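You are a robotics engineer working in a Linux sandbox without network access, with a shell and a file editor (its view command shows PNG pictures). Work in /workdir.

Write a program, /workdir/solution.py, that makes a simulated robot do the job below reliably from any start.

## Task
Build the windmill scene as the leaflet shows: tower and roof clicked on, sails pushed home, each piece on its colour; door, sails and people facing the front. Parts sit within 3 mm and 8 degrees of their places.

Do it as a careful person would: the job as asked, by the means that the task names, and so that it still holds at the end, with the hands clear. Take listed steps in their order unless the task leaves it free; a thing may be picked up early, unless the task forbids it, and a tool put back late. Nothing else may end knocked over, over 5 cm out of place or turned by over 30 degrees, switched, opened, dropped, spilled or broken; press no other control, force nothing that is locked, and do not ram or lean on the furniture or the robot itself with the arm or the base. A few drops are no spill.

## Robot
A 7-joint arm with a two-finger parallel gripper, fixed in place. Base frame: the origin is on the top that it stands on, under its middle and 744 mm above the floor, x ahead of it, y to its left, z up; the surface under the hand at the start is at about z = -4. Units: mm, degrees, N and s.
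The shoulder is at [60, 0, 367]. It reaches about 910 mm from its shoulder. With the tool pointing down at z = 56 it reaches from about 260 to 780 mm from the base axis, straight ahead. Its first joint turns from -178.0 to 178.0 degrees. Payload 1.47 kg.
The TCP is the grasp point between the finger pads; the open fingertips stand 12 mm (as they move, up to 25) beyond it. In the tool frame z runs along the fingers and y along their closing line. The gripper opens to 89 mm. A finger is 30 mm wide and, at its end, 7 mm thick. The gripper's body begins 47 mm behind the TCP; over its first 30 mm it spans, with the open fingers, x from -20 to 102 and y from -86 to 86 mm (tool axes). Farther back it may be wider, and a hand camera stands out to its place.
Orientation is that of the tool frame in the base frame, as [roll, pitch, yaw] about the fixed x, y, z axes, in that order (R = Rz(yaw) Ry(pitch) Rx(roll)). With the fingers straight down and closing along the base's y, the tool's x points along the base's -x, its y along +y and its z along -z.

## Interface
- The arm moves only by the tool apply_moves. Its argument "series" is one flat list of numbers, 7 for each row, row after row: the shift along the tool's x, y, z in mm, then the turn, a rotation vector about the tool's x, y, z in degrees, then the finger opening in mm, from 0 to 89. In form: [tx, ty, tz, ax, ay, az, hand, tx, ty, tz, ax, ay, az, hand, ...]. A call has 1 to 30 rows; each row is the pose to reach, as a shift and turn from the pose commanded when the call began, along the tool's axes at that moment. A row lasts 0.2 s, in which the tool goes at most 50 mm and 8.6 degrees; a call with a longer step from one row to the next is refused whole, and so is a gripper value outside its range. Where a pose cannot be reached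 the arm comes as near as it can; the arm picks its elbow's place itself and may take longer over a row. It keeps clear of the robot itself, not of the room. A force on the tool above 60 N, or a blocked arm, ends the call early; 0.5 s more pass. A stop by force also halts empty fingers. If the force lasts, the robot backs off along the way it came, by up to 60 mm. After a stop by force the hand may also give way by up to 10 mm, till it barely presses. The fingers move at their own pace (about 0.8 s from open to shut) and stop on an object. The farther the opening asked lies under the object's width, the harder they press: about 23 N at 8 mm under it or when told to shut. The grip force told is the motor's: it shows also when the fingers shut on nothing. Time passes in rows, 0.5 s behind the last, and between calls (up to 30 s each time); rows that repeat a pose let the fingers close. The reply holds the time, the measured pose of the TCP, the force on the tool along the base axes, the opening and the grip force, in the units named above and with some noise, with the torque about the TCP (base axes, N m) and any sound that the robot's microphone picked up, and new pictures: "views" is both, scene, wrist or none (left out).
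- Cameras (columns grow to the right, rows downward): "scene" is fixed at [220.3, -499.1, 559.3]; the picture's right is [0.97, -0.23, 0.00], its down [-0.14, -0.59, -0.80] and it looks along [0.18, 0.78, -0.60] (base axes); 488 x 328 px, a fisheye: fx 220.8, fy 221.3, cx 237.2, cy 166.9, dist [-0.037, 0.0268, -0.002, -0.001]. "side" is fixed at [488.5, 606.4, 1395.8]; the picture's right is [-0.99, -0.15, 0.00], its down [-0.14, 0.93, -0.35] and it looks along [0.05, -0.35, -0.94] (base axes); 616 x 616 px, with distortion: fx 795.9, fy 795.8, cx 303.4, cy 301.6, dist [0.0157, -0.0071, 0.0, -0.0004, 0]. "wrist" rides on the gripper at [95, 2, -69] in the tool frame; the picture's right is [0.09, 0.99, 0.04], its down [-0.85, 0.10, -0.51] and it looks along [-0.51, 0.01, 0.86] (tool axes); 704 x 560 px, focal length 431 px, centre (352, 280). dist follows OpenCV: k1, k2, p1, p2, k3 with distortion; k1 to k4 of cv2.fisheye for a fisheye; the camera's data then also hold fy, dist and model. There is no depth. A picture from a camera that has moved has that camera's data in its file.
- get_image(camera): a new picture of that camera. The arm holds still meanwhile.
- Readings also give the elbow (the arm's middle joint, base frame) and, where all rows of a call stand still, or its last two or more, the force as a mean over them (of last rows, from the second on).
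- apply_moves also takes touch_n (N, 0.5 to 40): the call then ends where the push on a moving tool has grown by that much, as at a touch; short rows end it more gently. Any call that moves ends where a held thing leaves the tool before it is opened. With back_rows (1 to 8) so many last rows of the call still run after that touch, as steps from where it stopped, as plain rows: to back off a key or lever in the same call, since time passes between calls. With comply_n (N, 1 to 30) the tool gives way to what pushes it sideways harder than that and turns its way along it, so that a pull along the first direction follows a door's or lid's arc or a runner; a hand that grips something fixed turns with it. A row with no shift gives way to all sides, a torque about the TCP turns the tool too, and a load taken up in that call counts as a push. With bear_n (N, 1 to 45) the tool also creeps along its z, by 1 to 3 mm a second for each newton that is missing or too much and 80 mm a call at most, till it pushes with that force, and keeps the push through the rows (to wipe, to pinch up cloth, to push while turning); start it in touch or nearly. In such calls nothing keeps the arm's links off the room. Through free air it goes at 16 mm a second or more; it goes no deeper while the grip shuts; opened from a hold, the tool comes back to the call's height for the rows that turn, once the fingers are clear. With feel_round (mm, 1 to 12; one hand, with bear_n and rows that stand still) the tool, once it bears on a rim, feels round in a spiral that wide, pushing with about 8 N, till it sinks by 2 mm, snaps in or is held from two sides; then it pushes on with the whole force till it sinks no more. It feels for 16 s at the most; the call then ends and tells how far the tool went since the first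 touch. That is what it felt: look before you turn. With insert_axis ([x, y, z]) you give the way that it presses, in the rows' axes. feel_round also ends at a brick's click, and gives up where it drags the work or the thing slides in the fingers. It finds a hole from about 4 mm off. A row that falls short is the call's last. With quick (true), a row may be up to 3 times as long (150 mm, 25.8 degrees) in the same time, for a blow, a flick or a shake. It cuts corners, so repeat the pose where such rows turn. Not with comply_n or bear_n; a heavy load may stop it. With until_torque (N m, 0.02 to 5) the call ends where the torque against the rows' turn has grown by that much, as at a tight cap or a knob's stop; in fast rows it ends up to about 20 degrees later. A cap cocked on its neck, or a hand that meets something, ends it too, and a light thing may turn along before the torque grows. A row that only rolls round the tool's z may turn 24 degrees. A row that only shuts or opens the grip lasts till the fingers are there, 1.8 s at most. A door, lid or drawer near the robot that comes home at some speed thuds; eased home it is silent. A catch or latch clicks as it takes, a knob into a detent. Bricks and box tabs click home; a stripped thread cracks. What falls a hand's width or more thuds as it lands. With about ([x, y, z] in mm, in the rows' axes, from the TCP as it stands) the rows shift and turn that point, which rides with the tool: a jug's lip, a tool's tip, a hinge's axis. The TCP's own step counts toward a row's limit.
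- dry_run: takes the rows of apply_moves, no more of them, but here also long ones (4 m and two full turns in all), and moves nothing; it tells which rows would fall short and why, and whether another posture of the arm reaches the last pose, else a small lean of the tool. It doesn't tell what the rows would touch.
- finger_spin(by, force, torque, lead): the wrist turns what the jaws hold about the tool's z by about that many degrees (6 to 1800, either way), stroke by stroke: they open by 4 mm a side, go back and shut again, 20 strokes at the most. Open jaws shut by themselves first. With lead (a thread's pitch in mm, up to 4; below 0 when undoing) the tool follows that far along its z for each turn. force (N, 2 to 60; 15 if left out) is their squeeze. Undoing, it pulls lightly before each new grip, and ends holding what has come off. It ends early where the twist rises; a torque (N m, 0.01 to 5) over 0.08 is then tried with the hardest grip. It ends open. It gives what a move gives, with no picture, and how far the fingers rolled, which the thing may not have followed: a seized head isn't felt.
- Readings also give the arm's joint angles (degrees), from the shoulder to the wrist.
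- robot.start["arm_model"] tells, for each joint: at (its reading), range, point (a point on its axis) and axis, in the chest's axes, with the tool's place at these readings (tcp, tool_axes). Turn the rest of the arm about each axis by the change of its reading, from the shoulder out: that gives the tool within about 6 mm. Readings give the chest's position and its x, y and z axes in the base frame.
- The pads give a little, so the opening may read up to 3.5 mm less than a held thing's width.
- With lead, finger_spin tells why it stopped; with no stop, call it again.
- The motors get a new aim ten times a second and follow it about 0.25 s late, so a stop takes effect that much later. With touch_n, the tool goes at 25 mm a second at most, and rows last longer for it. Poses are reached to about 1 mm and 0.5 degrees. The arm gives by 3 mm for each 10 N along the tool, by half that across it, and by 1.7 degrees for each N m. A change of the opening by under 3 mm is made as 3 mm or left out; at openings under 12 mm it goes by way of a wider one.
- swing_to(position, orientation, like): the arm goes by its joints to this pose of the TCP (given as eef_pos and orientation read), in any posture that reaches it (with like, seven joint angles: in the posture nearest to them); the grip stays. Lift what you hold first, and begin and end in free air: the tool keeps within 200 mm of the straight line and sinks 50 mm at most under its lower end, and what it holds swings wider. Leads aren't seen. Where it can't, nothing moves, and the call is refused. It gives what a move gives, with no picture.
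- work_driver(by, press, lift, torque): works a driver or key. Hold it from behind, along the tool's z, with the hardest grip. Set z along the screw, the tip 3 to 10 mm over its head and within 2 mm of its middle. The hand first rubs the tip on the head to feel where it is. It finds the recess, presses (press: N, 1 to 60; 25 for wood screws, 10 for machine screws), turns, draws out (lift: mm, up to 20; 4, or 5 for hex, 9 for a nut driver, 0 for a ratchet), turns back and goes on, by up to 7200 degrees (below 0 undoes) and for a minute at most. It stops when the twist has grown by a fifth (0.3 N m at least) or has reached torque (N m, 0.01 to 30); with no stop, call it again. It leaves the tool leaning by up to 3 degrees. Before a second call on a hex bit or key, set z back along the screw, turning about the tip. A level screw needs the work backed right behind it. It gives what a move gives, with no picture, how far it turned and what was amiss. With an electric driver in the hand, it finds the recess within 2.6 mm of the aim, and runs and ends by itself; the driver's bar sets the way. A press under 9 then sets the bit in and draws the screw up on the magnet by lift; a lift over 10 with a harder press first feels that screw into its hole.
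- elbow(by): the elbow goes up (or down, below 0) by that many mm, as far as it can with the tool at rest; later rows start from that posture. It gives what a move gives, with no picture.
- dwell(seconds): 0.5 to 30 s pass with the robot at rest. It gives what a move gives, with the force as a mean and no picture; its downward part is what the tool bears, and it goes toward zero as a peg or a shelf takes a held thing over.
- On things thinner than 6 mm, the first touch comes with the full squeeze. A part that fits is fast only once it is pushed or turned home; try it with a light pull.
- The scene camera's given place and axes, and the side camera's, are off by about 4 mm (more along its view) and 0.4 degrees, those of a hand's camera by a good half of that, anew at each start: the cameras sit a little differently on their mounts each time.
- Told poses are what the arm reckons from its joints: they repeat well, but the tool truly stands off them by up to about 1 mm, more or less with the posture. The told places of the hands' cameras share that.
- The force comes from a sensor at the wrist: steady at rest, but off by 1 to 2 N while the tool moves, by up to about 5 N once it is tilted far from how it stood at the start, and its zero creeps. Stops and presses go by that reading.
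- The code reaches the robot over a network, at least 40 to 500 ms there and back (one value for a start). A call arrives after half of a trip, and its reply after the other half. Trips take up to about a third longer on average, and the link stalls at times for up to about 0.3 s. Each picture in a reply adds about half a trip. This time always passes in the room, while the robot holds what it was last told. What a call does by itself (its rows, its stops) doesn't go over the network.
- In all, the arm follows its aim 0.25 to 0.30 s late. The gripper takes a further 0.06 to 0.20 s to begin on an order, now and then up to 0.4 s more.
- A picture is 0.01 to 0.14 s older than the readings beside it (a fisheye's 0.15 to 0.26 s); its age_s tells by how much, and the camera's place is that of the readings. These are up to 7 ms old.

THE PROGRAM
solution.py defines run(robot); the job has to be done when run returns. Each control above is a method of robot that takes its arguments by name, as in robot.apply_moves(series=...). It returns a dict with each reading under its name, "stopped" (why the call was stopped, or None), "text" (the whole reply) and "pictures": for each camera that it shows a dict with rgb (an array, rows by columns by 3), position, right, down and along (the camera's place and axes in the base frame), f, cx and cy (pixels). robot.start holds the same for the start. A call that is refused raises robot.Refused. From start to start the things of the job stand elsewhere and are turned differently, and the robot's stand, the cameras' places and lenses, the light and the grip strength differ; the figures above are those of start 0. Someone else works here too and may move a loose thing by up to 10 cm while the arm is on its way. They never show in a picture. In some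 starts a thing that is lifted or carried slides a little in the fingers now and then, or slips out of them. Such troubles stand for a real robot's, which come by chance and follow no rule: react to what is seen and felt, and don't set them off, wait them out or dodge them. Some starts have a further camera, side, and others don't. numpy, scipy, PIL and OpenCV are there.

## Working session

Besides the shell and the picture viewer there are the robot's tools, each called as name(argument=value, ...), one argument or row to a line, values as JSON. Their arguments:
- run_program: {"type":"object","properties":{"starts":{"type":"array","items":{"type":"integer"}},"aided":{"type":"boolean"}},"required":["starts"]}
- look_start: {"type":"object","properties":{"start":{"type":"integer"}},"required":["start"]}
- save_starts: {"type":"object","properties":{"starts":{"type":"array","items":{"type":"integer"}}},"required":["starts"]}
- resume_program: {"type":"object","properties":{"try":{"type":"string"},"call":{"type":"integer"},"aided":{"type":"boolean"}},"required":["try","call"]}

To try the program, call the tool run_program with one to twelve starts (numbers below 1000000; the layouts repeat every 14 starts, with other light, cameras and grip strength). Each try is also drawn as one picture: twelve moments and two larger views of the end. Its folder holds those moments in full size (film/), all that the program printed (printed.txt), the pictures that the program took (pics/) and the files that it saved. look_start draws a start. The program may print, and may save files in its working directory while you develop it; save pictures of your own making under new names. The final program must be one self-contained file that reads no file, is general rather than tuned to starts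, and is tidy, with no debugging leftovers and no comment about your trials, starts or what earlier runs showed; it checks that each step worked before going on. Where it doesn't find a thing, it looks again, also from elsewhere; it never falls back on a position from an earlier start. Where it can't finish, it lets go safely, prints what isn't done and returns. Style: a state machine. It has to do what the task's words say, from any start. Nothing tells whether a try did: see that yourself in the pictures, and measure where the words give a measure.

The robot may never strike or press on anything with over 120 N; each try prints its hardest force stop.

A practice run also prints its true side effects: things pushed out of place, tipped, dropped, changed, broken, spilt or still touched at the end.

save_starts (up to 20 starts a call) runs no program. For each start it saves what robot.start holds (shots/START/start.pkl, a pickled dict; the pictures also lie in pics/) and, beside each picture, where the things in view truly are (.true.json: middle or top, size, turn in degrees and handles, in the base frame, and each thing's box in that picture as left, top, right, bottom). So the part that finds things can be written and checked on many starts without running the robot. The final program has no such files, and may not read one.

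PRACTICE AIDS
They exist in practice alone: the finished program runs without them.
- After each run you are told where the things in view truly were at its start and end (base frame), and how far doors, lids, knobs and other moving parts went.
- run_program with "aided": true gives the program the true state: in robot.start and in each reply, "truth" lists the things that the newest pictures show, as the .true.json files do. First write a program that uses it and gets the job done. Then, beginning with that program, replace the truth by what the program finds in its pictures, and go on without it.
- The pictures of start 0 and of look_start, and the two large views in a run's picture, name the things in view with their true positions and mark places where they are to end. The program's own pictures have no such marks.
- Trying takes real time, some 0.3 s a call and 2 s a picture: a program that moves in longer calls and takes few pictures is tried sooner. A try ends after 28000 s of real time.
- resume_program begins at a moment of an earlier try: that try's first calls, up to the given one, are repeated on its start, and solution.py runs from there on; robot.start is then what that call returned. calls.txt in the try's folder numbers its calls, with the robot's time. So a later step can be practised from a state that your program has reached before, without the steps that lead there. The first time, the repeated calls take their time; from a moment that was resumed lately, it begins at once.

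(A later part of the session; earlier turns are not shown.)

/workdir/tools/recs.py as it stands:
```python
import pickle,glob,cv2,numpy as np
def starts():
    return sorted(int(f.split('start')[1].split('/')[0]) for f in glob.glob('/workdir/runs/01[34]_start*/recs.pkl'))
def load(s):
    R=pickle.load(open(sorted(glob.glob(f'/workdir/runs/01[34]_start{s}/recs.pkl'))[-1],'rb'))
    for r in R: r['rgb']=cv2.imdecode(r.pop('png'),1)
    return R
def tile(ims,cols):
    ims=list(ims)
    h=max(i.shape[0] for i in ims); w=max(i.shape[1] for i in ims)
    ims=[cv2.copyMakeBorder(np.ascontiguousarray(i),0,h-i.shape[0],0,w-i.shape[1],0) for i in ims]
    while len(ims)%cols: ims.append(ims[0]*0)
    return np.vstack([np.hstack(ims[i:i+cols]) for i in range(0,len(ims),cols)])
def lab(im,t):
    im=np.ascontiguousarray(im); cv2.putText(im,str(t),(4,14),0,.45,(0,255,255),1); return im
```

```bash
cd /workdir && cat src/30_scene.py
```

```text
# ---------------------------------------------------------------- the scene

NOMINAL_SCALE = 1.72
FOUND, CONFIRMED = 0.43, 0.3    # the least quality of a sighting anywhere, and of one where a thing is expected
STEP = 5
LEAFLET_CELLS, LEAFLET_DEPTH = (360 // STEP, 480 // STEP), 215
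PLAN = np.float32(lattice((-300, 1000, STEP), (-800, 1000, STEP), (0, 0, 1)).reshape(261, 361, 3))


class Camera:
    """The wrist camera, and what was learnt about the error of its mount and its colour cast."""

    def __init__(self, start):
        self.mount = inverse(pose_in(start)) @ camera_pose(start["pictures"]["wrist"])
        self.fix, self.gain, self.cast, self.likeness = np.eye(4), np.ones(3), np.zeros(3), likeness_table()

    def balance(self, views, place):
        """Takes the commonest tint round a place for the table's."""
        colours = []
        for view in views:
            points = carry(inverse(view.pose), PLAN[norm(PLAN - place * [1, 1, 0]) < 400])
            colours.append(cv2.blur(view.rgb, (5, 5)).reshape(-1, 3)[view.index(points[view.shows(points)])])
        colours = np.vstack(colours)
        colours = colours[::1 + len(colours) // 800]
        tint = tone_of(colours)[:, 1:]
        alike = norm(tint[:, None] - tint) < 0.035
        votes = alike.sum(1) * np.exp(-0.5 * (norm(tint - TONES[TABLE, 1:]) / 0.2) ** 2)
        self.gain = COLOURS["table"] / colours[alike[votes.argmax()]].mean(0)

    def learn_cast(self, views, parts):
        """The table's own colour varies, so that the balance leaves all paints off alike.  Large parts tell how far."""
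        casts = [np.vstack([view.cast_on(part.shape, part.kind.paints[0], part.pose) for view in views])
                 for part in parts]
        self.cast = sum(np.median(cast, 0) for cast in casts) / (len(casts) + 0.4)
        self.likeness = likeness_table(self.cast)


class Part:
    """One part of the kit: where it belongs on its host, and where it was last seen, unless it is in the hand."""

    def __init__(self, name, kind, host=None, seat=None):
        self.name, self.kind, self.host, self.seat = name, kind, host, seat
        self.pose, self.lost, self.tries = None, True, 0
        self.front_seen = self.seated = self.clicked = self.done = False

    @property
    def shape(self):
        """What shows of it: not what is in its seat, nor the axle of sails that rest on it."""
        return self.kind.seated if self.seated or self.kind.spins else self.kind.shape

    @property
    def middle(self):
        return carry(self.pose, self.kind.middle)

    @property
    def points(self):
        return carry(self.pose, self.kind.hull)

    def lose(self):
        self.lost, self.done = True, False

    def set_loose(self, pose):
        self.pose = pose
        self.lost = self.front_seen = self.seated = self.clicked = self.done = False

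    def alike(self, pose):
        """All poses in which it looks as in this one."""
        return pose @ turn(Z, np.arange(0, 360, self.kind.period))


def blurred(plan, width):
    return cv2.GaussianBlur(np.float32(plan), (0, 0), width / STEP)


def opened(plan, cells):
    return cv2.morphologyEx(np.uint8(plan), cv2.MORPH_OPEN, np.ones(cells, np.uint8)) > 0


def best_span(gains, shortest=1, longest=np.inf):
    """The slice of the gains that has the greatest sum."""
    sums = np.r_[0, np.cumsum(gains)]
    first, last = np.indices((len(sums), len(sums)))
    totals = np.where((last - first >= shortest) & (last - first <= longest), sums[last] - sums[first], -np.inf)
    return slice(*np.unravel_index(totals.argmax(), totals.shape))


def tally(views, points, paint):
    """In how many views each point is seen, and in how many it looks like the paint."""
    counts = np.zeros((2, *points.shape[:-1]))
    for view in views:
        counts += view.sample(carry(np.float32(inverse(view.pose)), np.float32(points)), paint)
    return counts


def plan_of(views, points, paint):
    """How like the paint each point looks, on average over the views."""
    seen, like = tally(views, points, paint)
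    return like / (seen + 0.3)


def cell_at(points):
    cells = np.clip((points[..., :2] - PLAN[0, 0, :2]) / STEP + 0.5, 0, np.subtract(PLAN.shape[:2], 1))
    return tuple(np.moveaxis(cells.astype(np.int16), -1, 0))


def quality_of(sighting):
    return sighting.quality


def showing(views, point):
    return [view for view in views if view.shows(carry(inverse(view.pose), point + 12 * SIGHTS)).any()]


class Scene:
    """What the pictures have told about the table, the hill and the parts."""

    def __init__(self, camera):
        self.camera, self.scale, self.table = camera, NOMINAL_SCALE, 0.0
        self.hill, self.parts = Part("hill", hill_kind(NOMINAL_SCALE)), []
        self.zone = self.open = None
        self.walls = self.clutter = np.zeros((0, 3))

    def known(self, but=None):
        return [part for part in (self.hill, *self.parts) if part.pose is not None and part is not but]

    def neighbours(self, part):
        return [other for other in self.known(part) if other.host and not other.lost]

    def guests(self, part):
        return [other for other in self.parts if other.seated and other.host is part]

    def lost(self):
        return {part for part in (self.hill, *self.parts) if part.lost}

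    def over_hill(self, points, margin=0):
        if self.hill.pose is None:
            return np.zeros(np.shape(points)[:-1], bool)
        return (abs(carry(inverse(self.hill.pose), points)) < self.hill.kind.hull.max(0) + margin)[..., :2].all(-1)

    def ground(self, points):
        """The height of what a loose thing rests on at these places."""
        return self.table + HILL_TOP * self.scale * self.over_hill(points)

    def points(self, but=None):
        return np.vstack([STAND, self.walls, self.clutter, *(part.points for part in self.known(but))])

    def obstacles(self, but=None):
        """What is in the way.  Till the table is mapped, all that could stand on it is."""
        return Obstacles(self.points(but), 150 if self.zone is None else self.table)

    def can_take(self, part):
        """Whether the part's seat is ready for it."""
        return part.host is self.hill or part.host.done

    def goal(self, part, like=None):
        """Where a part belongs; of the turns that look alike, the one nearest to a given pose."""
        goal = part.host.pose @ part.seat
        if tilt_of(goal) < 45:
            goal = shift(origin(goal)) @ turn(Z, yaw_of(self.hill.pose))
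        if like is None:
            return goal
        spin = yaw_of(inverse(goal) @ like)
        return goal @ turn(Z, spin if part.kind.period == ROUND else spin - wrap(spin, part.kind.period))

    def parking_place(self, near):
        """A place on the table with room all round, in easy reach."""
        free = np.uint8(self.open)
        free[cell_at(self.points())] = 0
        room = STEP * cv2.distanceTransform(free, cv2.DIST_L2, 5)
        stretch = abs(norm(PLAN) - 480)
        merit = np.minimum(room, 130) - stretch ** 2 / 500 - norm(PLAN - near) / 15
        return PLAN[np.unravel_index(np.where(room > 45, merit, -np.inf).argmax(), room.shape)] + self.table * Z

    def move(self, part, pose):
        """Gives a part a new pose, and takes along what is seated in it."""
        for guest in self.guests(part):
            self.move(guest, pose @ inverse(part.pose) @ guest.pose)
        part.pose, part.lost = pose, False

    def watch(self, view):
        """Nothing is in the way, and no loose part is still there, where a new picture shows the bare table."""
        self.carve([view])
        for part in self.known()[1:]:
            seen, bare = tally([view], part.points, TABLE).mean(1)
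            if not (part.seated or part.lost) and seen > 0.5 and bare > 0.7 * seen:
                part.lose()

    def unhidden(self, views, part, place):
        """The views of a place, with the other parts that stand before it covered."""
        others = self.neighbours(part)
        if part is self.hill:
            return [view.behind((other.shape, other.pose) for other in others) for view in views]
        return showing([view.behind((other.shape, other.pose) for other in others
                                    if norm(other.middle - origin(view.pose)) < norm(place - origin(view.pose)))
                        for view in showing(views, place)], place)

    def blobs(self, part, views, height, size):
        """The places on the ground above which a patch of the part's main paints shows, clearest first."""
        ground = PLAN + self.ground(PLAN)[..., None] * Z
        share = np.zeros(PLAN.shape[:2])
        share[self.zone] = sum(plan_of(views, ground[self.zone] + height * Z, paint) for paint in part.kind.paints)
        share[self.over_hill(PLAN, 12) | ~self.open] *= 0.3
        for other in self.neighbours(part):
            share[cell_at(other.points[other.points[:, 2] < 70])] = 0
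        contrast = blurred(share, size) - blurred(share, 3 * size)
        peaks = (contrast == cv2.dilate(contrast, np.ones((7, 7)))) & (contrast > max(0.015, 0.15 * contrast.max()))
        return ground[peaks][np.argsort(-contrast[peaks])[:5]]

    def guesses(self, part, views):
        """The poses that look most like a part, anywhere in view."""
        kind, guesses = part.kind, []
        size = 5 if kind.spins else kind.radius / 2
        for rests in kind.rests:
            for place in self.blobs(part, views, carry(rests, kind.middle)[:, 2].min(), size):
                pose, score = climb(part.shape, self.unhidden(views, part, place), shift(place) @ rests, kind.middle,
                                    [size / 2, size / 2, 2, 2, 2, 8])
                taken = any(norm(other.middle - carry(pose, kind.middle)) < 22 for other in self.neighbours(part))
                if score > 0.25 and not taken:
                    guesses.append((score, pose))
        return [pose for _, pose in sorted(guesses, key=lambda guess: -guess[0])[:4]]

    def search(self, part, views):
        """Looks for a part where it was and anywhere in view.  Tells whether it was found."""
        guesses = self.guesses(part, views) + ([] if part.pose is None else [part.pose])
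        best = max((self.fit_loose(part, views, guess) for guess in guesses), key=quality_of, default=Sighting(None, 0))
        if best.quality and 60 < tilt_of(best.pose) < 120:
            end_for_end = twisted(best.pose, np.r_[0, 0, 0, 180 * Z], shift(carry(best.pose, part.kind.height / 2 * Z)))
            best = max(best, self.fit_loose(part, views, end_for_end), key=quality_of)
        found = best.quality > FOUND or (best.quality > CONFIRMED and not part.lost
                                         and norm(origin(best.pose) - origin(part.pose)) < 12)
        if found:
            clicked = part.clicked
            part.set_loose(best.pose)
            if self.can_take(part) and self.sits_well(part, 10, 360):
                part.seated, part.clicked = True, clicked
        return found

    def fit_loose(self, part, views, pose):
        """Sharpens the pose of a loose part.  One that nearly stands is taken to stand; sails rest anyhow."""
        kind, spread = part.kind, [5, 5, 3, 4, 4, 6]
        middle = carry(pose, kind.middle)
        if tilt_of(pose) < 15 and not kind.spins:
            pose = shift([*middle[:2], self.ground(middle)]) @ turn(Z, yaw_of(pose))
            spread = [5, 5, 0.5 if len(views) > 1 else FIXED, FIXED, FIXED, 4]
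        views = self.unhidden(views, part, middle)
        return max((sight(part.shape, views, pose, shift(middle), spread, reaches)
                    for reaches in ((5, 3, 2), (18, 12, 8, 5, 3, 2))), key=quality_of)

    def find_front(self, part, views):
        """Turns a part's pose to where the marks of its front show.  Tells whether they do."""
        turns = np.arange(-180, 180, 4)
        views, poses = self.unhidden(views, part, part.middle), part.pose @ turn(Z, turns)
        evidence = sum((front_evidence(part.kind, view, poses) for view in views), np.zeros(len(poses)))
        best = evidence.argmax()
        if evidence[best] < 0.025:
            return False
        if not part.seated or abs(turns[best]) > 30:
            part.pose = sight(part.shape, views, poses[best], poses[best], [1, 1, FIXED, FIXED, FIXED, 5]).pose
        return True

    def refit(self, part, views):
        """Measures anew where the hill stands, and the mill up to this part.  Tells whether they are still there."""
        if part.host and not self.refit(part.host, views):
            return False
        views, pose = self.unhidden(views, part, part.middle), upright(part.pose)
        reaches = (5, 3, 2) if part.host else (10, 5, 3, 2)
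        pose, quality = sight(part.shape, views, pose, pose, [2, 2, 0.5, FIXED, FIXED, 1], reaches)
        if quality > CONFIRMED:
            self.move(part, pose)
        return quality > CONFIRMED or part.clicked

    def measure_seated(self, part, views):
        """Finds how a part sits in its seat, and tells whether it is there.  What it bears hides how it is turned."""
        views, mouth = self.unhidden(views, part, part.middle), part.pose @ shift(part.kind.sunk * Z)
        spread = [1, 1, 1, FIXED, FIXED, FIXED] if self.guests(part) else [1, 1, 1, 1, 1, 4]
        pose, quality = max((sight(part.shape, views, pose, mouth, spread, (8, 5, 3, 2))
                             for pose in spun(part.kind, part.pose)), key=quality_of)
        if quality > CONFIRMED:
            self.move(part, pose)
        return quality > CONFIRMED

    def sits_well(self, part, mm, degrees):
        """Whether a part is so near its place.  It can't be in too deep, and may stand proud till it is pressed."""
        error = inverse(self.goal(part, part.pose)) @ part.pose
        offset = carry(error, part.kind.middle) - part.kind.middle
        offset[2] = max(offset[2] - (1.5 if part.kind.press and not part.clicked else 0), offset[2] / 4)
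        return norm(offset) < mm and abs(turn_of(error)).max() < degrees

    def find_hill(self, views):
        """Tries the pattern of the hill's coloured spots at every place and turn; gives the best pose."""
        top = PLAN + (self.table + (HILL_TOP + SPOT_FLOOR) / 2 * self.scale) * Z
        plaster = blurred(plan_of(views, top, PAINT["plaster"]), 20)
        places, turns = PLAN[blurred(plaster, 30) >= 0.5 * plaster.max()], turn(Z, np.arange(0, 360, 4))
        scores = 0
        for at, paint in SPOTS.values():
            spots = np.sqrt(blurred(plan_of(views, top, PAINT[paint]), 7) * plaster)
            scores += spots[cell_at(places + np.float32(rotate(turns, self.scale * np.r_[at, 0]))[:, None])]
        best_turn, best_place = np.unravel_index(scores.argmax(), scores.shape)
        return shift(places[best_place] + self.table * Z) @ turns[best_turn]

    def search_hill(self, views):
        """Looks for the hill where it was and anywhere in view, and follows it if it has clearly moved."""
        hill, clear = self.hill, self.unhidden(views, self.hill, self.hill.middle)
        pose, quality = max((sight(hill.shape, clear, guess, guess, [9, 9, FIXED, FIXED, FIXED, 5], (16, 8, 4, 2))
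                             for guess in (hill.pose, self.find_hill(views))), key=quality_of)
        if quality > FOUND and norm(carry(pose, hill.kind.hull) - hill.points).max() > 4:
            self.move(hill, pose)
        hill.lost = False

    def measure_hill(self, views, reaches):
        """Finds the hill's pose and size together with the error of the camera's mount."""
        views = self.unhidden(views, self.hill, self.hill.middle)
        told = np.array([view.told for view in views])
        pose = upright(self.hill.pose)

        def unpacked(numbers):
            hill = shift(numbers[:3]) @ pose @ turn(Z, numbers[3])
            return hill, 1 + numbers[4] / 100, shift(numbers[5:8]) @ turn(numbers[8:])

        def frames_for(numbers):
            hill, stretch, fix = unpacked(numbers)
            return inverse(told @ fix) @ hill @ np.diag([stretch, stretch, stretch, 1])

        fit = fit_outline(self.hill.shape, views, frames_for, [9, 9, 6, 5, 6, 1.5, 1.5, 3, 0.2, 0.2, 0.2], reaches)
        self.hill.pose, stretch, self.camera.fix = unpacked(fit.numbers)
        self.scale, self.table = self.scale * stretch, self.hill.pose[2, 3]
        self.hill.kind = hill_kind(self.scale)
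        return fit.support

    def bareness(self, views, grid):
        """Above zero where a grid lies on the table, below where it lies on something else, zero where unseen."""
        ground = grid + self.table * Z
        seen, bare = tally(views, ground, TABLE)
        return np.where(self.over_hill(ground, 15), 0.3, np.minimum((bare - 0.3 * seen) / (seen + 0.01), 0.3))

    def table_frame(self, views):
        """A frame whose x points across the table to its back, and whose y runs along it."""
        bare = blurred(self.bareness(views, PLAN), 7)
        fall = np.stack(np.gradient(bare), -1)
        brink = (norm(fall) > 0.03) & (norm(PLAN) < 900)
        votes = [np.histogram(PLAN[brink] @ way, 800, (0, 800), weights=fall[brink] @ way[:2])[0]
                 for way in heading(np.arange(360))]
        lines = cv2.GaussianBlur(np.array(votes), (25, 1), 4) ** 2
        angles = lines.reshape(4, 90, -1).sum((0, 2)).argmax() + np.array([[0, 180], [90, 270]])
        extents = np.percentile(heading(angles) @ PLAN[bare > 0.25].T, 97, axis=2)
        across = extents.sum(1).argmin()
        return turn(Z, angles[across, extents[across].argmax()])

    def map_table(self, views):
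        """Finds the table top and the leaflet that leans at its back.  The fence is right behind the leaflet."""
        frame, depths, lanes = self.table_frame(views), PLAN[:, 0, 0], PLAN[0, :, 1]
        bare = self.bareness(views, carry(frame, PLAN))
        low, high = lanes[best_span(bare[abs(depths - 250) < 120].sum(0))][[0, -1]]
        bare *= (lanes >= low) & (lanes <= high)
        bands, rows = cv2.blur(bare, (1, 9)), np.flatnonzero(abs(depths - 450) < 130)
        steps = bands[rows - 5] - 2 * bands[rows + 4] - 0.3
        spans = [best_span(step, *LEAFLET_CELLS) for step in steps]
        best = np.argmax([step[span].sum() for step, span in zip(steps, spans)])
        front, foot = depths[best_span(bare.sum(1)).start], depths[rows[best]]
        first, last = lanes[spans[best]][[0, -1]]
        back = foot + LEAFLET_DEPTH
        face = lattice((foot - 8, foot - 8, 1), (first - 10, last + 10, 10), (0, 290, 10))
        beside = lattice((front, back, 30), (-700, 1000, 30), (100, 100, 1))
        beside = beside[(beside[:, 1] < low - 60) | (beside[:, 1] > high + 60)]
        beside[beside[:, 0] > foot, 2] = 290
        fence = lattice((back, back, 1), (-700, 900, 25), (0, 800, 25))
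        self.walls = carry(frame, np.vstack([face + face[:, 2:] / np.sqrt(3) * X, beside, fence])) + self.table * Z
        depth, lane, _ = np.moveaxis(carry(inverse(frame), PLAN), -1, 0)
        self.zone = (depth > front) & (depth < back - 25) & (lane > low) & (lane < high) & (abs(norm(PLAN) - 575) < 450)
        self.open = self.zone & ((depth < foot) | (lane < first) | (lane > last))

    def map_clutter(self, views):
        """Takes whatever else hides the table for something in the way."""
        seen, bare = tally([self.without_kit(view) for view in views], PLAN + self.table * Z, TABLE)
        feet = PLAN[opened(self.open & (seen > 0) & (bare < 0.1), (3, 3))][::2]
        self.clutter = (feet[:, None] + (self.table + np.arange(5, 51, 9))[:, None] * Z).reshape(-1, 3)
        self.carve(views)

    def without_kit(self, view):
        return view.behind((part.shape, part.pose) for part in self.known())

    def carve(self, views):
        """Nothing is in the way where the table shows through."""
        self.clutter = self.clutter[tally(views, self.clutter, TABLE)[1] < 0.3]

    def lay_out_parts(self):
        """Lists the parts in the leaflet's order, each with its seat, at the size that the hill has."""
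        kinds, scale, earlier = part_kinds(self.scale), self.scale, self.parts
        tower = Part("tower", kinds["tower"], self.hill, shift(scale * np.r_[SOCKET, 7]))
        roof = Part("roof", kinds["roof"], tower, shift(scale * 67 * Z))
        sails = Part("sails", kinds["sails"], roof, shift(scale * np.array([0, 6.2, 13.6])) @ turn(X, 90))
        self.parts = [tower, roof, sails] + [Part(name, kinds[name], self.hill, shift(scale * np.r_[at, SPOT_FLOOR]))
                                             for name, (at, _) in SPOTS.items()]
        for part, same in zip(self.parts, earlier):
            part.pose, part.lost = same.pose, same.lost
```

```bash
cd /workdir && cat src/40_body.py src/50_eye.py; cat exp/trace.py; ls runs | tail -20
```

```text
# ---------------------------------------------------------------- the robot's body

WIDE_OPEN = 89
FAR = 30                # gaps beyond this count alike

# Boxes are rows of (x from, x to, y from, y to, z from, z to, radius of the edges) in their link's frame.
HAND = [(-22, 28, -53, 53, -85, -47, 6), (-38, 38, -53, 53, -155, -85, 16), (-57, -30, -16, 16, -124, -83, 2),
        (70, 113, -24, 22, -106, -57, 8), (30, 85, -12, 12, -135, -90, 8), (-20, 20, -62, 0, -185, -150, 8),
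        (-42, 42, -42, 42, -310, -115, 40)]
UPPER_ARM = [(-60, 60, -60, 60, -300, 0, 58), (-10, 110, -100, 100, -60, 60, 55)]
FOREARM = [(-50, 50, -75, 116, -60, 50, 35), (-50, 50, -50, 116, -330, 0, 45)]
WRIST = [(-120, 50, -70, 60, -50, 50, 45)]


def fingertip(opening):
    """How far the fingertips stand beyond the TCP: the fingers swing on links of 55 mm."""
    return np.sqrt(55 ** 2 - (opening / 2 - 8.9) ** 2) - 30.5


def finger_boxes(opening):
    inner, tip = opening / 2, fingertip(opening)
    spans = [(0, 7.5, -10, 0), (0, 14.5, -45, -10), (2, 25, -58, -36), (min(0, 8.5 - opening / 4), 41, -100, -52)]
    return [(-16, 16, *sorted((side * (inner + a), side * (inner + b))), tip + back, tip + front, 2)
            for side in (-1, 1) for a, b, back, front in spans]


def box_gaps(points, boxes):
    """Distances of points from boxes, negative inside."""
    radius = boxes[..., 6]
    beyond = np.maximum(boxes[..., 0:6:2] - points, points - boxes[..., 1:6:2]) + radius[..., None]
    outside = np.maximum(beyond, 0)
    return np.sqrt(np.einsum("...i,...i", outside, outside)) - radius


def lowest(poses, boxes):
    """How low some boxes reach in each pose of their frame."""
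    boxes = np.asarray(boxes)
    core = boxes[:, :6].reshape(-1, 3, 2) + boxes[:, 6, None, None] * [1, -1]
    return ((poses[:, None, 2, :3, None] * core).min(3).sum(2) - boxes[:, 6]).min(1) + poses[:, 2, 3]


def box_corners(box):
    return np.array(list(product(box[0:2], box[2:4], box[4:6])), float)


def column(middle, radius, top):
    angle, height = lattice((0, 360, 700 / radius), (0, top, 14)).T
    return np.add(middle, radius * heading(angle) + height[:, None] * Z)


# The robot's own stand: its plate, the foot under it and the mast behind.
PLATE = (-145, 144, -131, 226, 76, 104)
STAND = np.vstack([lattice((*PLATE[0:2], 9), (*PLATE[2:4], 9), (*PLATE[4:6], 28)),
                   column((0, 0, 0), 116, 76), column((-108, 178, 0), 45, 900)])


class Obstacles:
    """Points that the robot has to keep clear of, in bundles of neighbours, and the table top."""

    def __init__(self, points, table):
        points = np.resize(np.float32(points), (1, 2 ** int(np.ceil(np.log2(len(points)))), 3))
        while points.shape[1] > 32:
            widest = np.ptp(points, axis=1).argmax(1)
            order = np.take_along_axis(points, widest[:, None, None], 2).argsort(1)
            points = np.take_along_axis(points, order, 1).reshape(2 * len(points), -1, 3)
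        self.points, self.table = points, table
        self.middles = (points.max(1) + points.min(1)) / 2
        self.radii = norm(points - self.middles[:, None]).max(1)

    def gaps(self, poses, boxes):
        """How near a link's boxes come to anything, for each of the link's poses."""
        poses, boxes = np.float32(poses), np.float32(boxes)
        if len(poses) > 100:
            return np.concatenate([self.gaps(some, boxes) for some in np.array_split(poses, 2)])
        gaps = np.minimum(lowest(poses, boxes) - self.table, FAR)
        axes, places = poses[:, :3, :3], origin(poses)[:, None]
        middles = (self.middles - places) @ axes
        whole = np.where([1, 0, 1, 0, 1, 0, 1], boxes.min(0), boxes.max(0))
        pose, bundle = np.nonzero(box_gaps(middles, whole) - self.radii < gaps[:, None])
        rough = box_gaps(middles[pose, bundle][:, None], boxes)
        np.minimum.at(gaps, pose, rough.min(1) + self.radii[bundle])
        pair, box = np.nonzero(rough - self.radii[bundle, None] < gaps[pose, None])
        pose, bundle = pose[pair], bundle[pair]
        fine = box_gaps((self.points[bundle] - places[pose]) @ axes[pose], boxes[box, None])
        np.minimum.at(gaps, pose, fine.min(1))
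        return gaps


def pose_in(reading):
    pose = shift(reading["eef_pos"])
    pose[:3, :3] = Rotation.from_euler("xyz", reading["orientation"], degrees=True).as_matrix()
    return pose


class Chain:
    """The arm's joints.  Every method takes and gives many postures or poses at once."""

    def __init__(self, start):
        model = start["arm_model"]
        self.at, self.limits = np.array(model["at"]), np.array(model["range"]).T
        self.shoulder = np.add(model["point"][0], start["chest position"])
        self.points = np.add(model["point"], start["chest position"])
        self.axes = unit(model["axis"])
        self.crosses = np.cross(np.eye(3), self.axes[:, None])
        self.tool = pose_in(start)
        self.links = [(joint, self.frame(*axes), boxes) for joint, axes, boxes in
                      [(2, (2, 3, 2), UPPER_ARM), (4, (5, 5, 4), FOREARM), (5, (5, 5, 6), WRIST)]]

    def frame(self, point, y, z):
        frame = shift(self.points[point])
        frame[:3, :3] = np.stack([np.cross(self.axes[y], self.axes[z]), self.axes[y], self.axes[z]], 1)
        return frame

    def motions(self, joints):
        """How each link is moved from where it is at the start."""
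        angle = np.radians(joints - self.at)[..., None, None]
        own = np.tile(np.eye(4), angle.shape)
        own[..., :3, :3] += np.sin(angle) * self.crosses + (1 - np.cos(angle)) * (self.crosses @ self.crosses)
        own[..., :3, 3] = self.points - np.einsum("njab,jb->nja", own[..., :3, :3], self.points)
        for joint in range(1, 7):
            own[:, joint] = own[:, joint - 1] @ own[:, joint]
        return own

    def poses(self, joints):
        return self.motions(joints)[:, 6] @ self.tool

    def jacobians(self, joints):
        """The tool's poses, and how the joints move it; 5 mm count as much as a degree."""
        motions = self.motions(joints)
        tool = motions[:, 6] @ self.tool
        axes = np.einsum("njab,jb->nja", motions[..., :3, :3], self.axes)
        points = np.einsum("njab,jb->nja", motions[..., :3, :3], self.points) + origin(motions)
        sweep = np.radians(np.cross(axes, origin(tool)[:, None] - points)) / 5
        return tool, np.concatenate([sweep, axes], 2).swapaxes(1, 2)

    def plain_postures(self, goals):
        """First guesses: the arm in one plane, elbow up, with its last joint turned to suit."""
        joints = np.tile([0.0, 10, 0, 115, 0, 45, 0], (len(goals), 1))
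        joints[:, 0] = bearing(origin(goals) - 150 * goals[:, :3, 2] - self.shoulder)
        tool = self.poses(joints)
        tool = swivel(tool[:, :3, 2], goals[:, :3, 2]) @ tool
        joints[:, 6] = turn_of(inverse(tool) @ goals)[:, 2]
        return joints

    def solve(self, goals, like=None, rounds=20):
        """Postures that come as near as they can to the goals, and how awkward each is (infinite if short)."""
        joints = self.plain_postures(goals) if like is None else np.array(like, float)
        for left in range(rounds, -1, -1):
            tool, jacobian = self.jacobians(joints)
            error = np.hstack([(origin(goals) - origin(tool)) / 5, turn_of(goals @ inverse(tool))])
            square = jacobian @ jacobian.swapaxes(1, 2)
            if left:
                wish = -joints * [0, 0, 0.5, 0, 0.25, 0, 0]
                wish[:, 6] = np.clip(joints[:, 6], -155, 155) - joints[:, 6]
                wish *= like is None and left > 4
                rest = error - np.einsum("nij,nj->ni", jacobian, wish)
                step = wish + (np.linalg.solve(square + 2e-3 * np.eye(6), rest[..., None]) * jacobian).sum(1)
                joints += step / np.maximum(1, abs(step).max(1, keepdims=True) / 20)
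                if like is None:
                    joints[:, 6] = wrap(joints[:, 6])
                joints[:, 3] = np.maximum(joints[:, 3], 27)
        slack = np.minimum(joints - self.limits[0], self.limits[1] - joints).min(1)
        agility = np.sqrt(abs(np.linalg.eigvalsh(square)[:, 0]))
        strain = (8 / np.maximum(slack, 1)) ** 2 + (0.1 / (agility + 1e-3)) ** 2 + (joints[:, 2] / 60) ** 2
        return joints, np.where((norm(error) < 0.15) & (slack > 3), strain, np.inf)

    def gaps(self, joints, obstacles):
        """How near the arm's links come to anything in each posture."""
        motions = self.motions(joints)
        return np.min([obstacles.gaps(motions[:, joint] @ frame, boxes) for joint, frame, boxes in self.links], 0)

# ---------------------------------------------------------------- looking

Outlook = namedtuple("Outlook", "distances elevations")
CLOSE = Outlook((180, 260), (32, 56))
OVERHEAD = Outlook((260, 320), (60, 84))
ACROSS = Outlook((270, 330), (35, 47))
DETAIL = Outlook((170, 210), (50, 70))


def survey_poses(shoulder, offset):
    """Two arcs of tool poses high over the table: one looks inward, the other outward."""
    arcs = [(azimuth, 400, 10, 0) for azimuth in range(-100, 101, 40)]
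    arcs += [(azimuth, 470, 0, 150) for azimuth in range(95, -116, -30)]
    azimuth, radius, tilt, spin = np.transpose(arcs)
    return (shift([*shoulder[:2], 380]) @ turn(Z, azimuth + offset) @ shift(np.outer(radius, X))
            @ turn(Y, -tilt) @ turn(X, 180) @ turn(Z, spin))


def viewpoints(target, outlook):
    """Camera poses that look at a place from all round."""
    azimuth, elevation, distance, roll = lattice((0, 340, 20), (*outlook.elevations, 12), (*outlook.distances, 40),
                                                 (-90, 210, 60)).T
    return shift(target) @ turn(Z, azimuth) @ turn(Y, -90 - elevation) @ shift(np.outer(-distance, Z)) @ turn(Z, roll)


def blocked(ways, points):
    """Which lines of sight from the origin pass close by any of the points."""
    points = np.float32(points[norm(points) < 220][::3])
    along = points @ np.float32(unit(ways)).T
    return ((along > 12) & (dot(points, points)[:, None] - along ** 2 < 14 ** 2)).any(0)


class Eye:
    """Carries the wrist camera to where it sees what is asked for."""

    def __init__(self, arm, scene):
        self.arm, self.scene = arm, scene

    def snap(self):
        view = View(self.scene.camera, self.arm.robot.get_image(camera="wrist")["pictures"]["wrist"], self.arm.width)
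        if self.scene.parts:
            self.scene.watch(view)
        return view

    def survey(self, offset):
        """Views of the whole table."""
        arm, obstacles, views = self.arm, self.scene.obstacles(), []
        poses = survey_poses(arm.chain.shoulder, offset)
        for pose, joints, cost in zip(poses, *arm.appraise(poses, 0 * Z, obstacles, WIDE_OPEN, 15)):
            if cost < np.inf and arm.travel(pose, joints, obstacles):
                arm.set_fingers(WIDE_OPEN)
                views.append(self.snap())
        if not views:
            raise Setback("the arm finds no way over the table")
        return views

    def look(self, target, part, outlook, earlier, side=None):
        """A list of one more view of a place, unlike the earlier ones and best from the given side; or of none."""
        arm, obstacles = self.arm, self.scene.obstacles()
        eyes = viewpoints(target, outlook)
        tools, ways = eyes @ inverse(self.scene.camera.mount), origin(eyes) - target
        dislike = leaning(tools) + norm(ways) / 80 + 8 * blocked(ways, self.scene.points(part) - target)
        for view in earlier:
            dislike += 9 * np.exp(-(angle_between(ways, origin(view.pose) - target) / 45) ** 2)
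        if side is not None:
            dislike += abs(wrap(bearing(ways) - side)) / 15
        if outlook is CLOSE:
            dislike -= angle_between(ways, Z) / 12
        joints, cost = np.zeros((len(tools), 7)), np.full(len(tools), np.inf)
        for some in np.array_split(np.argsort(dislike), 12):
            if dislike[some[0]] + 2 < cost.min():
                joints[some], effort = arm.appraise(tools[some], 0 * Z, obstacles, WIDE_OPEN, 20)
                cost[some] = dislike[some] + effort + abs(joints[some] - arm.joints).max(1) / 150
        for best in np.argsort(cost)[:8]:
            if cost[best] < np.inf and arm.travel(tools[best], joints[best], obstacles):
                arm.set_fingers(WIDE_OPEN)
                return [self.snap()]
        return []

# ---------------------------------------------------------------- development trace (not part of the final program)
import sys, time, pickle, os, traceback
def run(robot):
    sys.stdout=open('log.txt','w',buffering=1); t0=time.time(); cv2.setNumThreads(1)
    np.set_printoptions(suppress=True,precision=1,linewidth=220)
    G=globals(); T={}; N=[0,0]; vf=open('views.pkl','wb')
    def note(r):
        for t in r.get('truth') or []:
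            if 'centre' in t and any(w in t['name'] for w in ('figure','mill ','sail c','clay','hill')):
                if 'cypress' in t['name']:
                    T['cyp']=[u for u in r['truth'] if 'cypress' in u['name']]
                else: T[t['name']]=[t]
    def truth(part,pose):
        key={'sails':'sail c'}.get(part.name,part.name.replace('left ','').replace('right ',''))
        c=[t for l in T.values() for t in l if key in t['name']]
        if not c or pose is None: return ''
        h=part.kind.hull; mid=carry(pose,(h.max(0)+h.min(0))/2); t=min(c,key=lambda t:norm(mid-t['centre']))
        return ' ERR %s yaw %.1f tilt %.1f/%s'%(mid-t['centre'],wrap(yaw_of(pose)-t['yaw'],part.kind.period) if part.kind.period>15 else 0,tilt_of(pose),t['tilt'])
    class Proxy:
        Refused=robot.Refused; start=robot.start
        def __getattr__(s,name):
            def call(**k):
                try: r=getattr(robot,name)(**k); N[0]+=1
                except robot.Refused as e: print('    REFUSED',N[0],name,e,B.arm.joints,{a:np.round(b,1).tolist() for a,b in k.items() if a!='series'}); raise
                if name=='get_image':
                    note(r); p=dict(r['pictures']['wrist']); p['jpg']=cv2.imencode('.png',p.pop('rgb'),[cv2.IMWRITE_PNG_COMPRESSION,1])[1]; S=B.scene
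                    p.update(n=N[1],w=B.arm.width,truth=r.get('truth'),fix=S.camera.fix,gain=S.camera.gain,cast=S.camera.cast,mount=S.camera.mount,scale=S.scale,table=S.table,part=B.part and B.part.name,
                             load=B.arm.load and B.arm.load.pose,poses={q.name:(q.pose,q.seated) for q in S.known()})
                    pickle.dump(p,vf); vf.flush(); print('  pic',N[1],'call',N[0],np.array(p['position']),'az %.0f el %.0f'%(bearing(-np.array(p['along'])),angle_between(np.array(p['along']),Z)-90)); N[1]+=1
                elif r['stopped'] or r.get('heard') or 'touch_n' in k or (name=='apply_moves' and cur[0] in VERBOSE):
                    print('   ',N[0],name,np.array(k.get('series',[0]*7)[-7:]),'at',r['eef_pos'],'F',r.get('mean force',r['contact_force']),'w',r['grip_width'],(r['stopped'] or '').replace('the force on the tool changed by as much as was asked','touch')[:22 if 'as was asked' in str(r['stopped']) else 200],r.get('heard') or '',*(['FEEL',r['text'].split('chest axes')[1][55:].replace('\n',' '),r['text'].split('time_s')[0]] if 'feel_round' in k else []))
                if name=='swing_to' and abs(np.subtract(r['joint angles'],k['like'])).max()>12: print('    posture',np.array(r['joint angles']),np.array(k['like']))
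                return r
            return call
    VERBOSE=('seat','press','trim'); cur=['']
    def wrapf(owner,name,after):
        f=getattr(owner,name) if owner else G[name]
        def g(*a,**k):
            r=f(*a,**k); after(r,*a); return r
        if owner: setattr(owner,name,g)
        else: G[name]=g
    def d(a,b):
        e=inverse(a)@b; return '%s %s'%(origin(e),turn_of(e))
    def a_sight(r,shape,views,pose,pivot,*rest):
        who=sys._getframe(2).f_code.co_name
        p=[q for q in (B.part,B.scene.hill,*B.scene.parts) if q and shape in (q.kind.shape,q.kind.seated)][0]
        if who not in ('fit_loose','<genexpr>'): print('  ',who,p.name,len(views),'q %.2f'%r.quality,d(pivot,r.pose@inverse(pose)@pivot),truth(p,r.pose))
        else: Q.append(round(float(r.quality),2))
    Q=[]
    def a_search(r,S,p,views):
        print('   search',p.name,len(views),r,sorted(Q)[::-1][:4],p.pose is not None and p.middle,truth(p,p.pose)); Q.clear()
    wrapf(Scene,'measure_seated',lambda r,S,p,v:(print('   measure_seated',p.name,len(v),r,max(Q or [0]),truth(p,p.pose)),Q.clear()))
    wrapf(None,'sight',a_sight); wrapf(Scene,'search',a_search)
    wrapf(Scene,'measure_hill',lambda r,S,*a:print('   hill %.2f scale %.3f'%(r,S.scale),origin(S.hill.pose),'%.1f'%yaw_of(S.hill.pose),'fix',d(np.eye(4),S.camera.fix)))
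    wrapf(Scene,'sits_well',lambda r,S,p,*a:a[1]<300 and print('   SITS',p.name,r,d(S.goal(p,p.pose)@shift(p.kind.middle),p.pose@shift(p.kind.middle))))
    def a_grip(r,arm,S,p,*a):
        if r.pose is None: print('   grip none'); return
        pit=np.arcsin(-r.pose[2,0]); tip=carry(r.pose,fingertip(p.kind.width)*Z); x=unit(r.pose[:3,0]*[1,1,0]); aside=-(tip@x)/np.cos(pit)
        print('   grip cost %.1f pitch %.0f aside %.0f h %.0f spin %.0f'%(r.cost,np.degrees(pit),aside,(tip[2]-aside*np.sin(pit))/S.scale,bearing(x)),r.joints)
    wrapf(Arm,'reach',lambda r,arm,*a:cur[0]=='seat' and print('      off',origin(arm.pose)-origin(arm.aim),turn_of(arm.pose@inverse(arm.aim))))
    wrapf(None,'choose_grip',a_grip)
    wrapf(Arm,'set_fingers',lambda r,arm,o:o==0 and print('   gripped',arm.width,'of %.1f'%B.part.kind.width))
    def a_travel(r,arm,goal,joints,obs):
        if r: return
        N.append(0); print('   no route',len(N)-2,arm.joints,joints)
        if len(N)<40: pickle.dump(dict(a=arm.joints,b=joints,load=arm.load and tuple(arm.load),w=arm.width,points=obs.points.reshape(-1,3),table=obs.table,start={k:v for k,v in robot.start.items() if k!='pictures'}),open('route%d.pkl'%(len(N)-2),'wb'))
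    wrapf(Arm,'travel',a_travel)
    wrapf(Part,'lose',lambda r,p:print('   LOST',p.name,sys._getframe(2).f_code.co_name))
    for st in State:
        n=st.name.lower()
        if hasattr(Builder,n):
            def g(s,f=getattr(Builder,n),n=n):
                cur[0]=n
                if n=='choose' and (time.time()-t0>2400 or s.visits[State.RECOVER]>9 or os.path.exists('/workdir/tmp/stop')): print('GIVEUP'); return State.FINISH
                if s.visits[State.RECOVER]>14 and n!='finish': return State.FINISH
                if n!='choose': print('==',n.upper(),s.part and s.part.name,'call',N[0],'t %.0f cpu %.0f'%(time.time()-t0,time.process_time()))
                try: return f(s)
                except Setback as e: print('SETBACK',end=' '); raise
            setattr(Builder,n,g)
    note(robot.start); B=Builder(Proxy())
    try: B.run()
    except Exception: print('CRASH',traceback.format_exc())
    print('END calls',N[:2],'t %.0f cpu %.0f'%(time.time()-t0,time.process_time()))
023_start90
023_start91
023_start92
023_start93
023_start96
023_start97
024_start100
024_start101
024_start102
024_start103
024_start104
024_start105
024_start106
024_start107
025_start102
025_start103
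025_start107
025_start108
025_start109
025_start110
```

```bash
cd /workdir && ls runs/024_start103 runs/024_start103/pics | head -30; sed -n 585,625p runs/024_start103/calls.txt | cut -c1-260; sort runs/024_start103/printed.txt | uniq -c | sort -rn | head; cat tools/route.py; cat tools/dev.py
```

```text
runs/024_start103:
calls.txt
film
film.png
pics
printed.txt
solution.py

runs/024_start103/pics:
000_scene.json
000_scene.png
000_side.json
000_side.png
000_wrist.json
000_wrist.png
005_wrist.json
005_wrist.png
008_wrist.json
008_wrist.png
010_wrist.json
010_wrist.png
012_wrist.json
012_wrist.png
015_wrist.json
015_wrist.png
017_wrist.json
017_wrist.png
020_wrist.json
020_wrist.png
022_wrist.json
585 886.7 s swing_to
586 886.7 s get_image
587 889.4 s swing_to
588 889.4 s get_image
589 891.7 s swing_to
590 891.7 s get_image
591 896.7 s swing_to
592 898.7 s swing_to
593 900.8 s swing_to
594 903.0 s swing_to
595 903.0 s get_image
596 905.2 s swing_to
597 907.1 s swing_to
598 908.2 s swing_to
599 908.2 s get_image
600 912.2 s apply_moves
601 913.3 s swing_to
602 914.7 s swing_to
603 916.2 s swing_to
604 917.6 s swing_to
605 919.8 s swing_to
606 919.9 s get_image
607 921.1 s apply_moves
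608 925.3 s apply_moves
609 926.7 s apply_moves
610 928.6 s apply_moves
611 929.8 s apply_moves
612 929.8 s get_image
613 931.8 s dwell
614 931.9 s get_image
615 933.8 s dwell
616 933.8 s get_image
617 935.8 s dwell
618 935.8 s get_image
619 937.7 s dwell
620 937.8 s get_image
621 939.8 s dwell
622 939.8 s get_image
623 941.8 s dwell
624 941.8 s get_image
625 943.8 s dwell
     40 park: there is no clear way for the arm
      1 seat: the part slipped from the fingers
      1 Not done: miller.
from dev import *
class R: pass
def rload(f):
    d=pickle.load(open(f,'rb')); r=R(); r.start=d['start']; arm=Arm(r); arm.joints=d['a']; arm.width=d['w']; arm.load=d['load'] and Load(*d['load']); return arm,d['b'],Obstacles(d['points'],d['table'])
def explain(arm,route,O):
    levers=[14,14,9,11,5,5,2]; legs=[np.linspace(a,b,2+int(norm((b-a)*levers)/14)) for a,b in zip(route,route[1:])]; J=np.vstack(legs); leg=np.concatenate([[i]*len(l) for i,l in enumerate(legs)])
    P=arm.chain.poses(J); M=arm.chain.motions(J)
    G={'hand':O.gaps(P,HAND+finger_boxes(arm.width)),**{'link%d'%j:O.gaps(M[:,j]@f,b) for j,f,b in arm.chain.links}}
    if arm.load: G['load']=O.gaps(P@arm.load.pose,arm.load.boxes)
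    g=np.min(list(G.values()),0); al=[min(.7*g[e],g[e]-1)+.12*norm(origin(P)-origin(P[e])) for e in (0,-1)]; sl=g-np.minimum(np.minimum(*al),22); i=sl.argmin()
    return 'leg%d %s gap %.0f at %s ends %.0f %.0f z %s'%(leg[i],min(G,key=lambda k:G[k][i]),g[i],origin(P[i]).round(),g[0],g[-1],origin(arm.chain.poses(np.array(route)))[:,2].round())
if __name__=='__main__':
  for f in sys.argv[1:]:
    arm,b,O=rload(f); print(f,arm.joints.round(),b.round())
    for h in (135,250,400):
        up,down=(arm.lifted(e,O.table+h) for e in (arm.joints,b)); print('  ',h,explain(arm,[arm.joints,up,down,b],O))
import sys,time,pickle,glob,os
sys.path.insert(0,'/workdir/tools')
from recs import *
for _f in sorted(glob.glob('/workdir/src/*.py')): exec(compile(open(_f).read(),_f,'exec'))
np.set_printoptions(suppress=True,precision=2,linewidth=200)
def overlay(v,shape,frame,half=None,size=256,draw=True):
    idx,l,r=shape.outline_seen(origin(inverse(frame))); px=v.pixels(carry(frame,shape.edges.middle[idx]))
    c=(px.max(0)+px.min(0))/2; h=half or (px.max(0)-px.min(0)).max()/2+8; k=size/(2*h)
    A=np.array([[k,0,-k*(c[0]-h)],[0,k,-k*(c[1]-h)]])
    im=cv2.warpAffine((255*np.clip((v.rgb*v.camera.gain)[:,:,::-1]/255,0,1)**.7).astype(np.uint8),A,(size,size),flags=cv2.INTER_CUBIC)
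    if draw:
        for p in (px@A[:,:2].T+A[:,2])[v.shows(carry(frame,shape.edges.middle[idx]))]: cv2.circle(im,(int(p[0]*8),int(p[1]*8)),4,(0,255,255),-1,cv2.LINE_AA,3)
    return np.ascontiguousarray(im[::-1,::-1])
def truths(R):
    T=[]
    for r in R:
        for t in r['truth'] or []:
            if 'centre' not in t: continue
            same=[i for i,u in enumerate(T) if u['name']==t['name'] and (norm(np.subtract(u['centre'],t['centre']))<22 or any(w in t['name'] for w in ('figure','mill ','sail c','sack','well','hill')))]
            if same: T[same[0]]=t
            else: T.append(t)
    return T
def kind_of(name):
    for k in ('hill','tower','roof','cypress','sack','well','miller','shepherd','drummer','lavender seller','water carrier'):
        if k in name and any(w in name for w in('figure','mill ','clay','plaster')): return k
    if name=='sail cross': return 'sails'
import functools
LT=functools.lru_cache(4)(lambda c:likeness_table(np.array(c))); CAST=[np.zeros(3)]
class Cam(Camera):
    def __init__(s): pass
def shapes():
    SH={'hill':Shape(hill_skins()),'tower':Shape(tower_skins()),'roof':Shape(roof_skins()),'sails':Shape(sails_skins()),'cypress':Shape(cypress_skins()),'sack':Shape(sack_skins()),'well':Shape(well_skins())}
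    SH.update({k:Shape(figure_skins(*v)) for k,v in FIGURES.items()}); return SH
def scene(s):
    st=pickle.load(open(f'/workdir/shots/{s}/start.pkl','rb')); cam=Camera(st); d=pickle.load(open(f'/workdir/tmp/scene{s}.pkl','rb'))
    cam.fix,cam.gain=d['fix'],d['gain']; S=Scene(cam)
    for k in ('scale','table','zone','open','walls','clutter'): setattr(S,k,d[k])
    S.hill.pose=d['hill']; S.hill.kind=hill_kind(S.scale); S.lay_out_parts()
    for p,q in zip(S.parts,d["poses"]): p.set_loose(q)
    return st,S
def truth_of(p,T):
    return min([t for t in T if kind_of(t['name'])==p.name.replace('left ','').replace('right ','')],key=lambda t:norm((p.middle-t['centre'])[:2]))
def rundir(s): return s if '_' in str(s) and os.path.isdir(str(s)) else os.path.dirname(sorted(glob.glob(f'/workdir/runs/{s}/views.pkl' if '_' in str(s) else f'/workdir/runs/*_start{s}/views.pkl'))[-1])
def pics(s,want=None):
    f=open(rundir(s)+'/views.pkl','rb'); out={}
    while True:
        try: p=pickle.load(f)
        except Exception: return out
        if want is None or p['n'] in want: p['rgb']=cv2.imdecode(p['jpg'],1)
        del p['jpg']; out[p['n']]=p
def view_of(p,ref=None):
    c=Cam(); r=ref or p; c.mount,c.fix,c.gain=r['mount'],r['fix'],r['gain']; c.cast=r.get('cast',CAST[0]); c.likeness=LT(tuple(c.cast)); return View(c,p,p['w'])
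def survey_of(s):
    log=open(rundir(s)+'/log.txt').read().split('   hill ')[0]; n=log.count('  pic ')
    P=pics(s,range(n+7)); ref=P[n]; V=[view_of(P[i],ref) for i in range(n)]; c=V[0].camera
    S=Scene(c); S.scale,S.table=ref['scale'],ref['table']; S.hill.kind=hill_kind(S.scale); S.hill.set_loose(ref['poses']['hill'][0]); S.lay_out_parts()
    for v in V: v.camera=c
    for p in S.parts:
        if p.name in ref['poses']: p.set_loose(ref['poses'][p.name][0])
    if not os.environ.get('NOCAST'): c.learn_cast(V,S.known()[:2]); CAST[0]=c.cast
    return P,V,S
def plan_image(S,V,extra=None):
    g=PLAN+S.table*Z; acc=np.zeros(PLAN.shape); cnt=np.zeros(PLAN.shape[:2])
    for v in V:
        q=carry(inverse(v.pose),g); ok=v.shows(q); acc[ok]+=v.rgb.reshape(-1,3)[v.index(q[ok])]*v.camera.gain; cnt+=ok
    im=(255*np.clip(acc/np.maximum(cnt,1)[...,None]/255,0,1)**.7)[...,::-1].astype(np.uint8)
    pts=S.points() if extra is None else extra; pts=pts[np.argsort(pts[:,2])]
    im[cell_at(pts)]=cv2.applyColorMap(np.uint8(np.clip(pts[:,2]/1.6,0,255))[:,None],cv2.COLORMAP_JET)[:,0]
    return np.ascontiguousarray(im[::-1,::-1])
def sections(s,pat):
    import re; out=[]
    for sec in open(rundir(s)+'/log.txt').read().split('\n== ')[1:]:
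        if re.match(pat,sec): out.append((sec.split(' call')[0],[int(x) for x in re.findall(r'  pic (\d+)',sec)]))
    return out
def set_from(S,p):
    for q in (S.hill,*S.parts):
        if q.name in p['poses']: q.set_loose(p['poses'][q.name][0]); q.seated=p['poses'][q.name][1]
        else: q.pose=None
def err(part,pose,T):
    h=part.kind.hull; mid=carry(pose,(h.max(0)+h.min(0))/2); c=[t for t in T or [] if kind_of(t['name'])==part.name.replace('left ','').replace('right ','')]
    if not c: return '?'
    t=min(c,key=lambda t:norm(mid-t['centre'])); return '%s y%.1f t%.0f/%s'%(np.round(mid-t['centre'],1),wrap(yaw_of(pose)-t['yaw'],part.kind.period),tilt_of(pose),t['tilt'])
```

```bash
cd /workdir && cat runs/024_start103/pics/612_wrist.json; ls runs/024_start103/film; python -c "
import cv2,numpy as np,glob
a=cv2.imread('runs/024_start103/pics/612_wrist.png'); b=cv2.imread('runs/024_start103/pics/606_wrist.png')
cv2.imwrite('tmp/a.png',np.hstack([b,a]))"
cat > solution.py <<'E'
import pickle
def run(robot):
    pickle.dump({k:v for k,v in robot.start.items() if k!='pictures'},open('state.pkl','wb'))
    print(robot.start['text'][:900])
E
```

```text
00_0s.png
01_45s.png
02_82s.png
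03_119s.png
04_171s.png
05_243s.png
06_338s.png
07_468s.png
08_644s.png
09_755s.png
10_884s.png
11_1015s.pngcat: runs/024_start103/pics/612_wrist.json: No such file or directory
[ WARN:0@0.009] global loadsave.cpp:275 findDecoder imread_('runs/024_start103/pics/612_wrist.png'): can't open/read file: check file path/integrity
Traceback (most recent call last):
  File "<string>", line 4, in <module>
    cv2.imwrite('tmp/a.png',np.hstack([b,a]))
                            ~~~~~~~~~^^^^^^^
ValueError: all the input arrays must have same number of dimensions, but the array at index 0 has 3 dimension(s) and the array at index 1 has 1 dimension(s)
```

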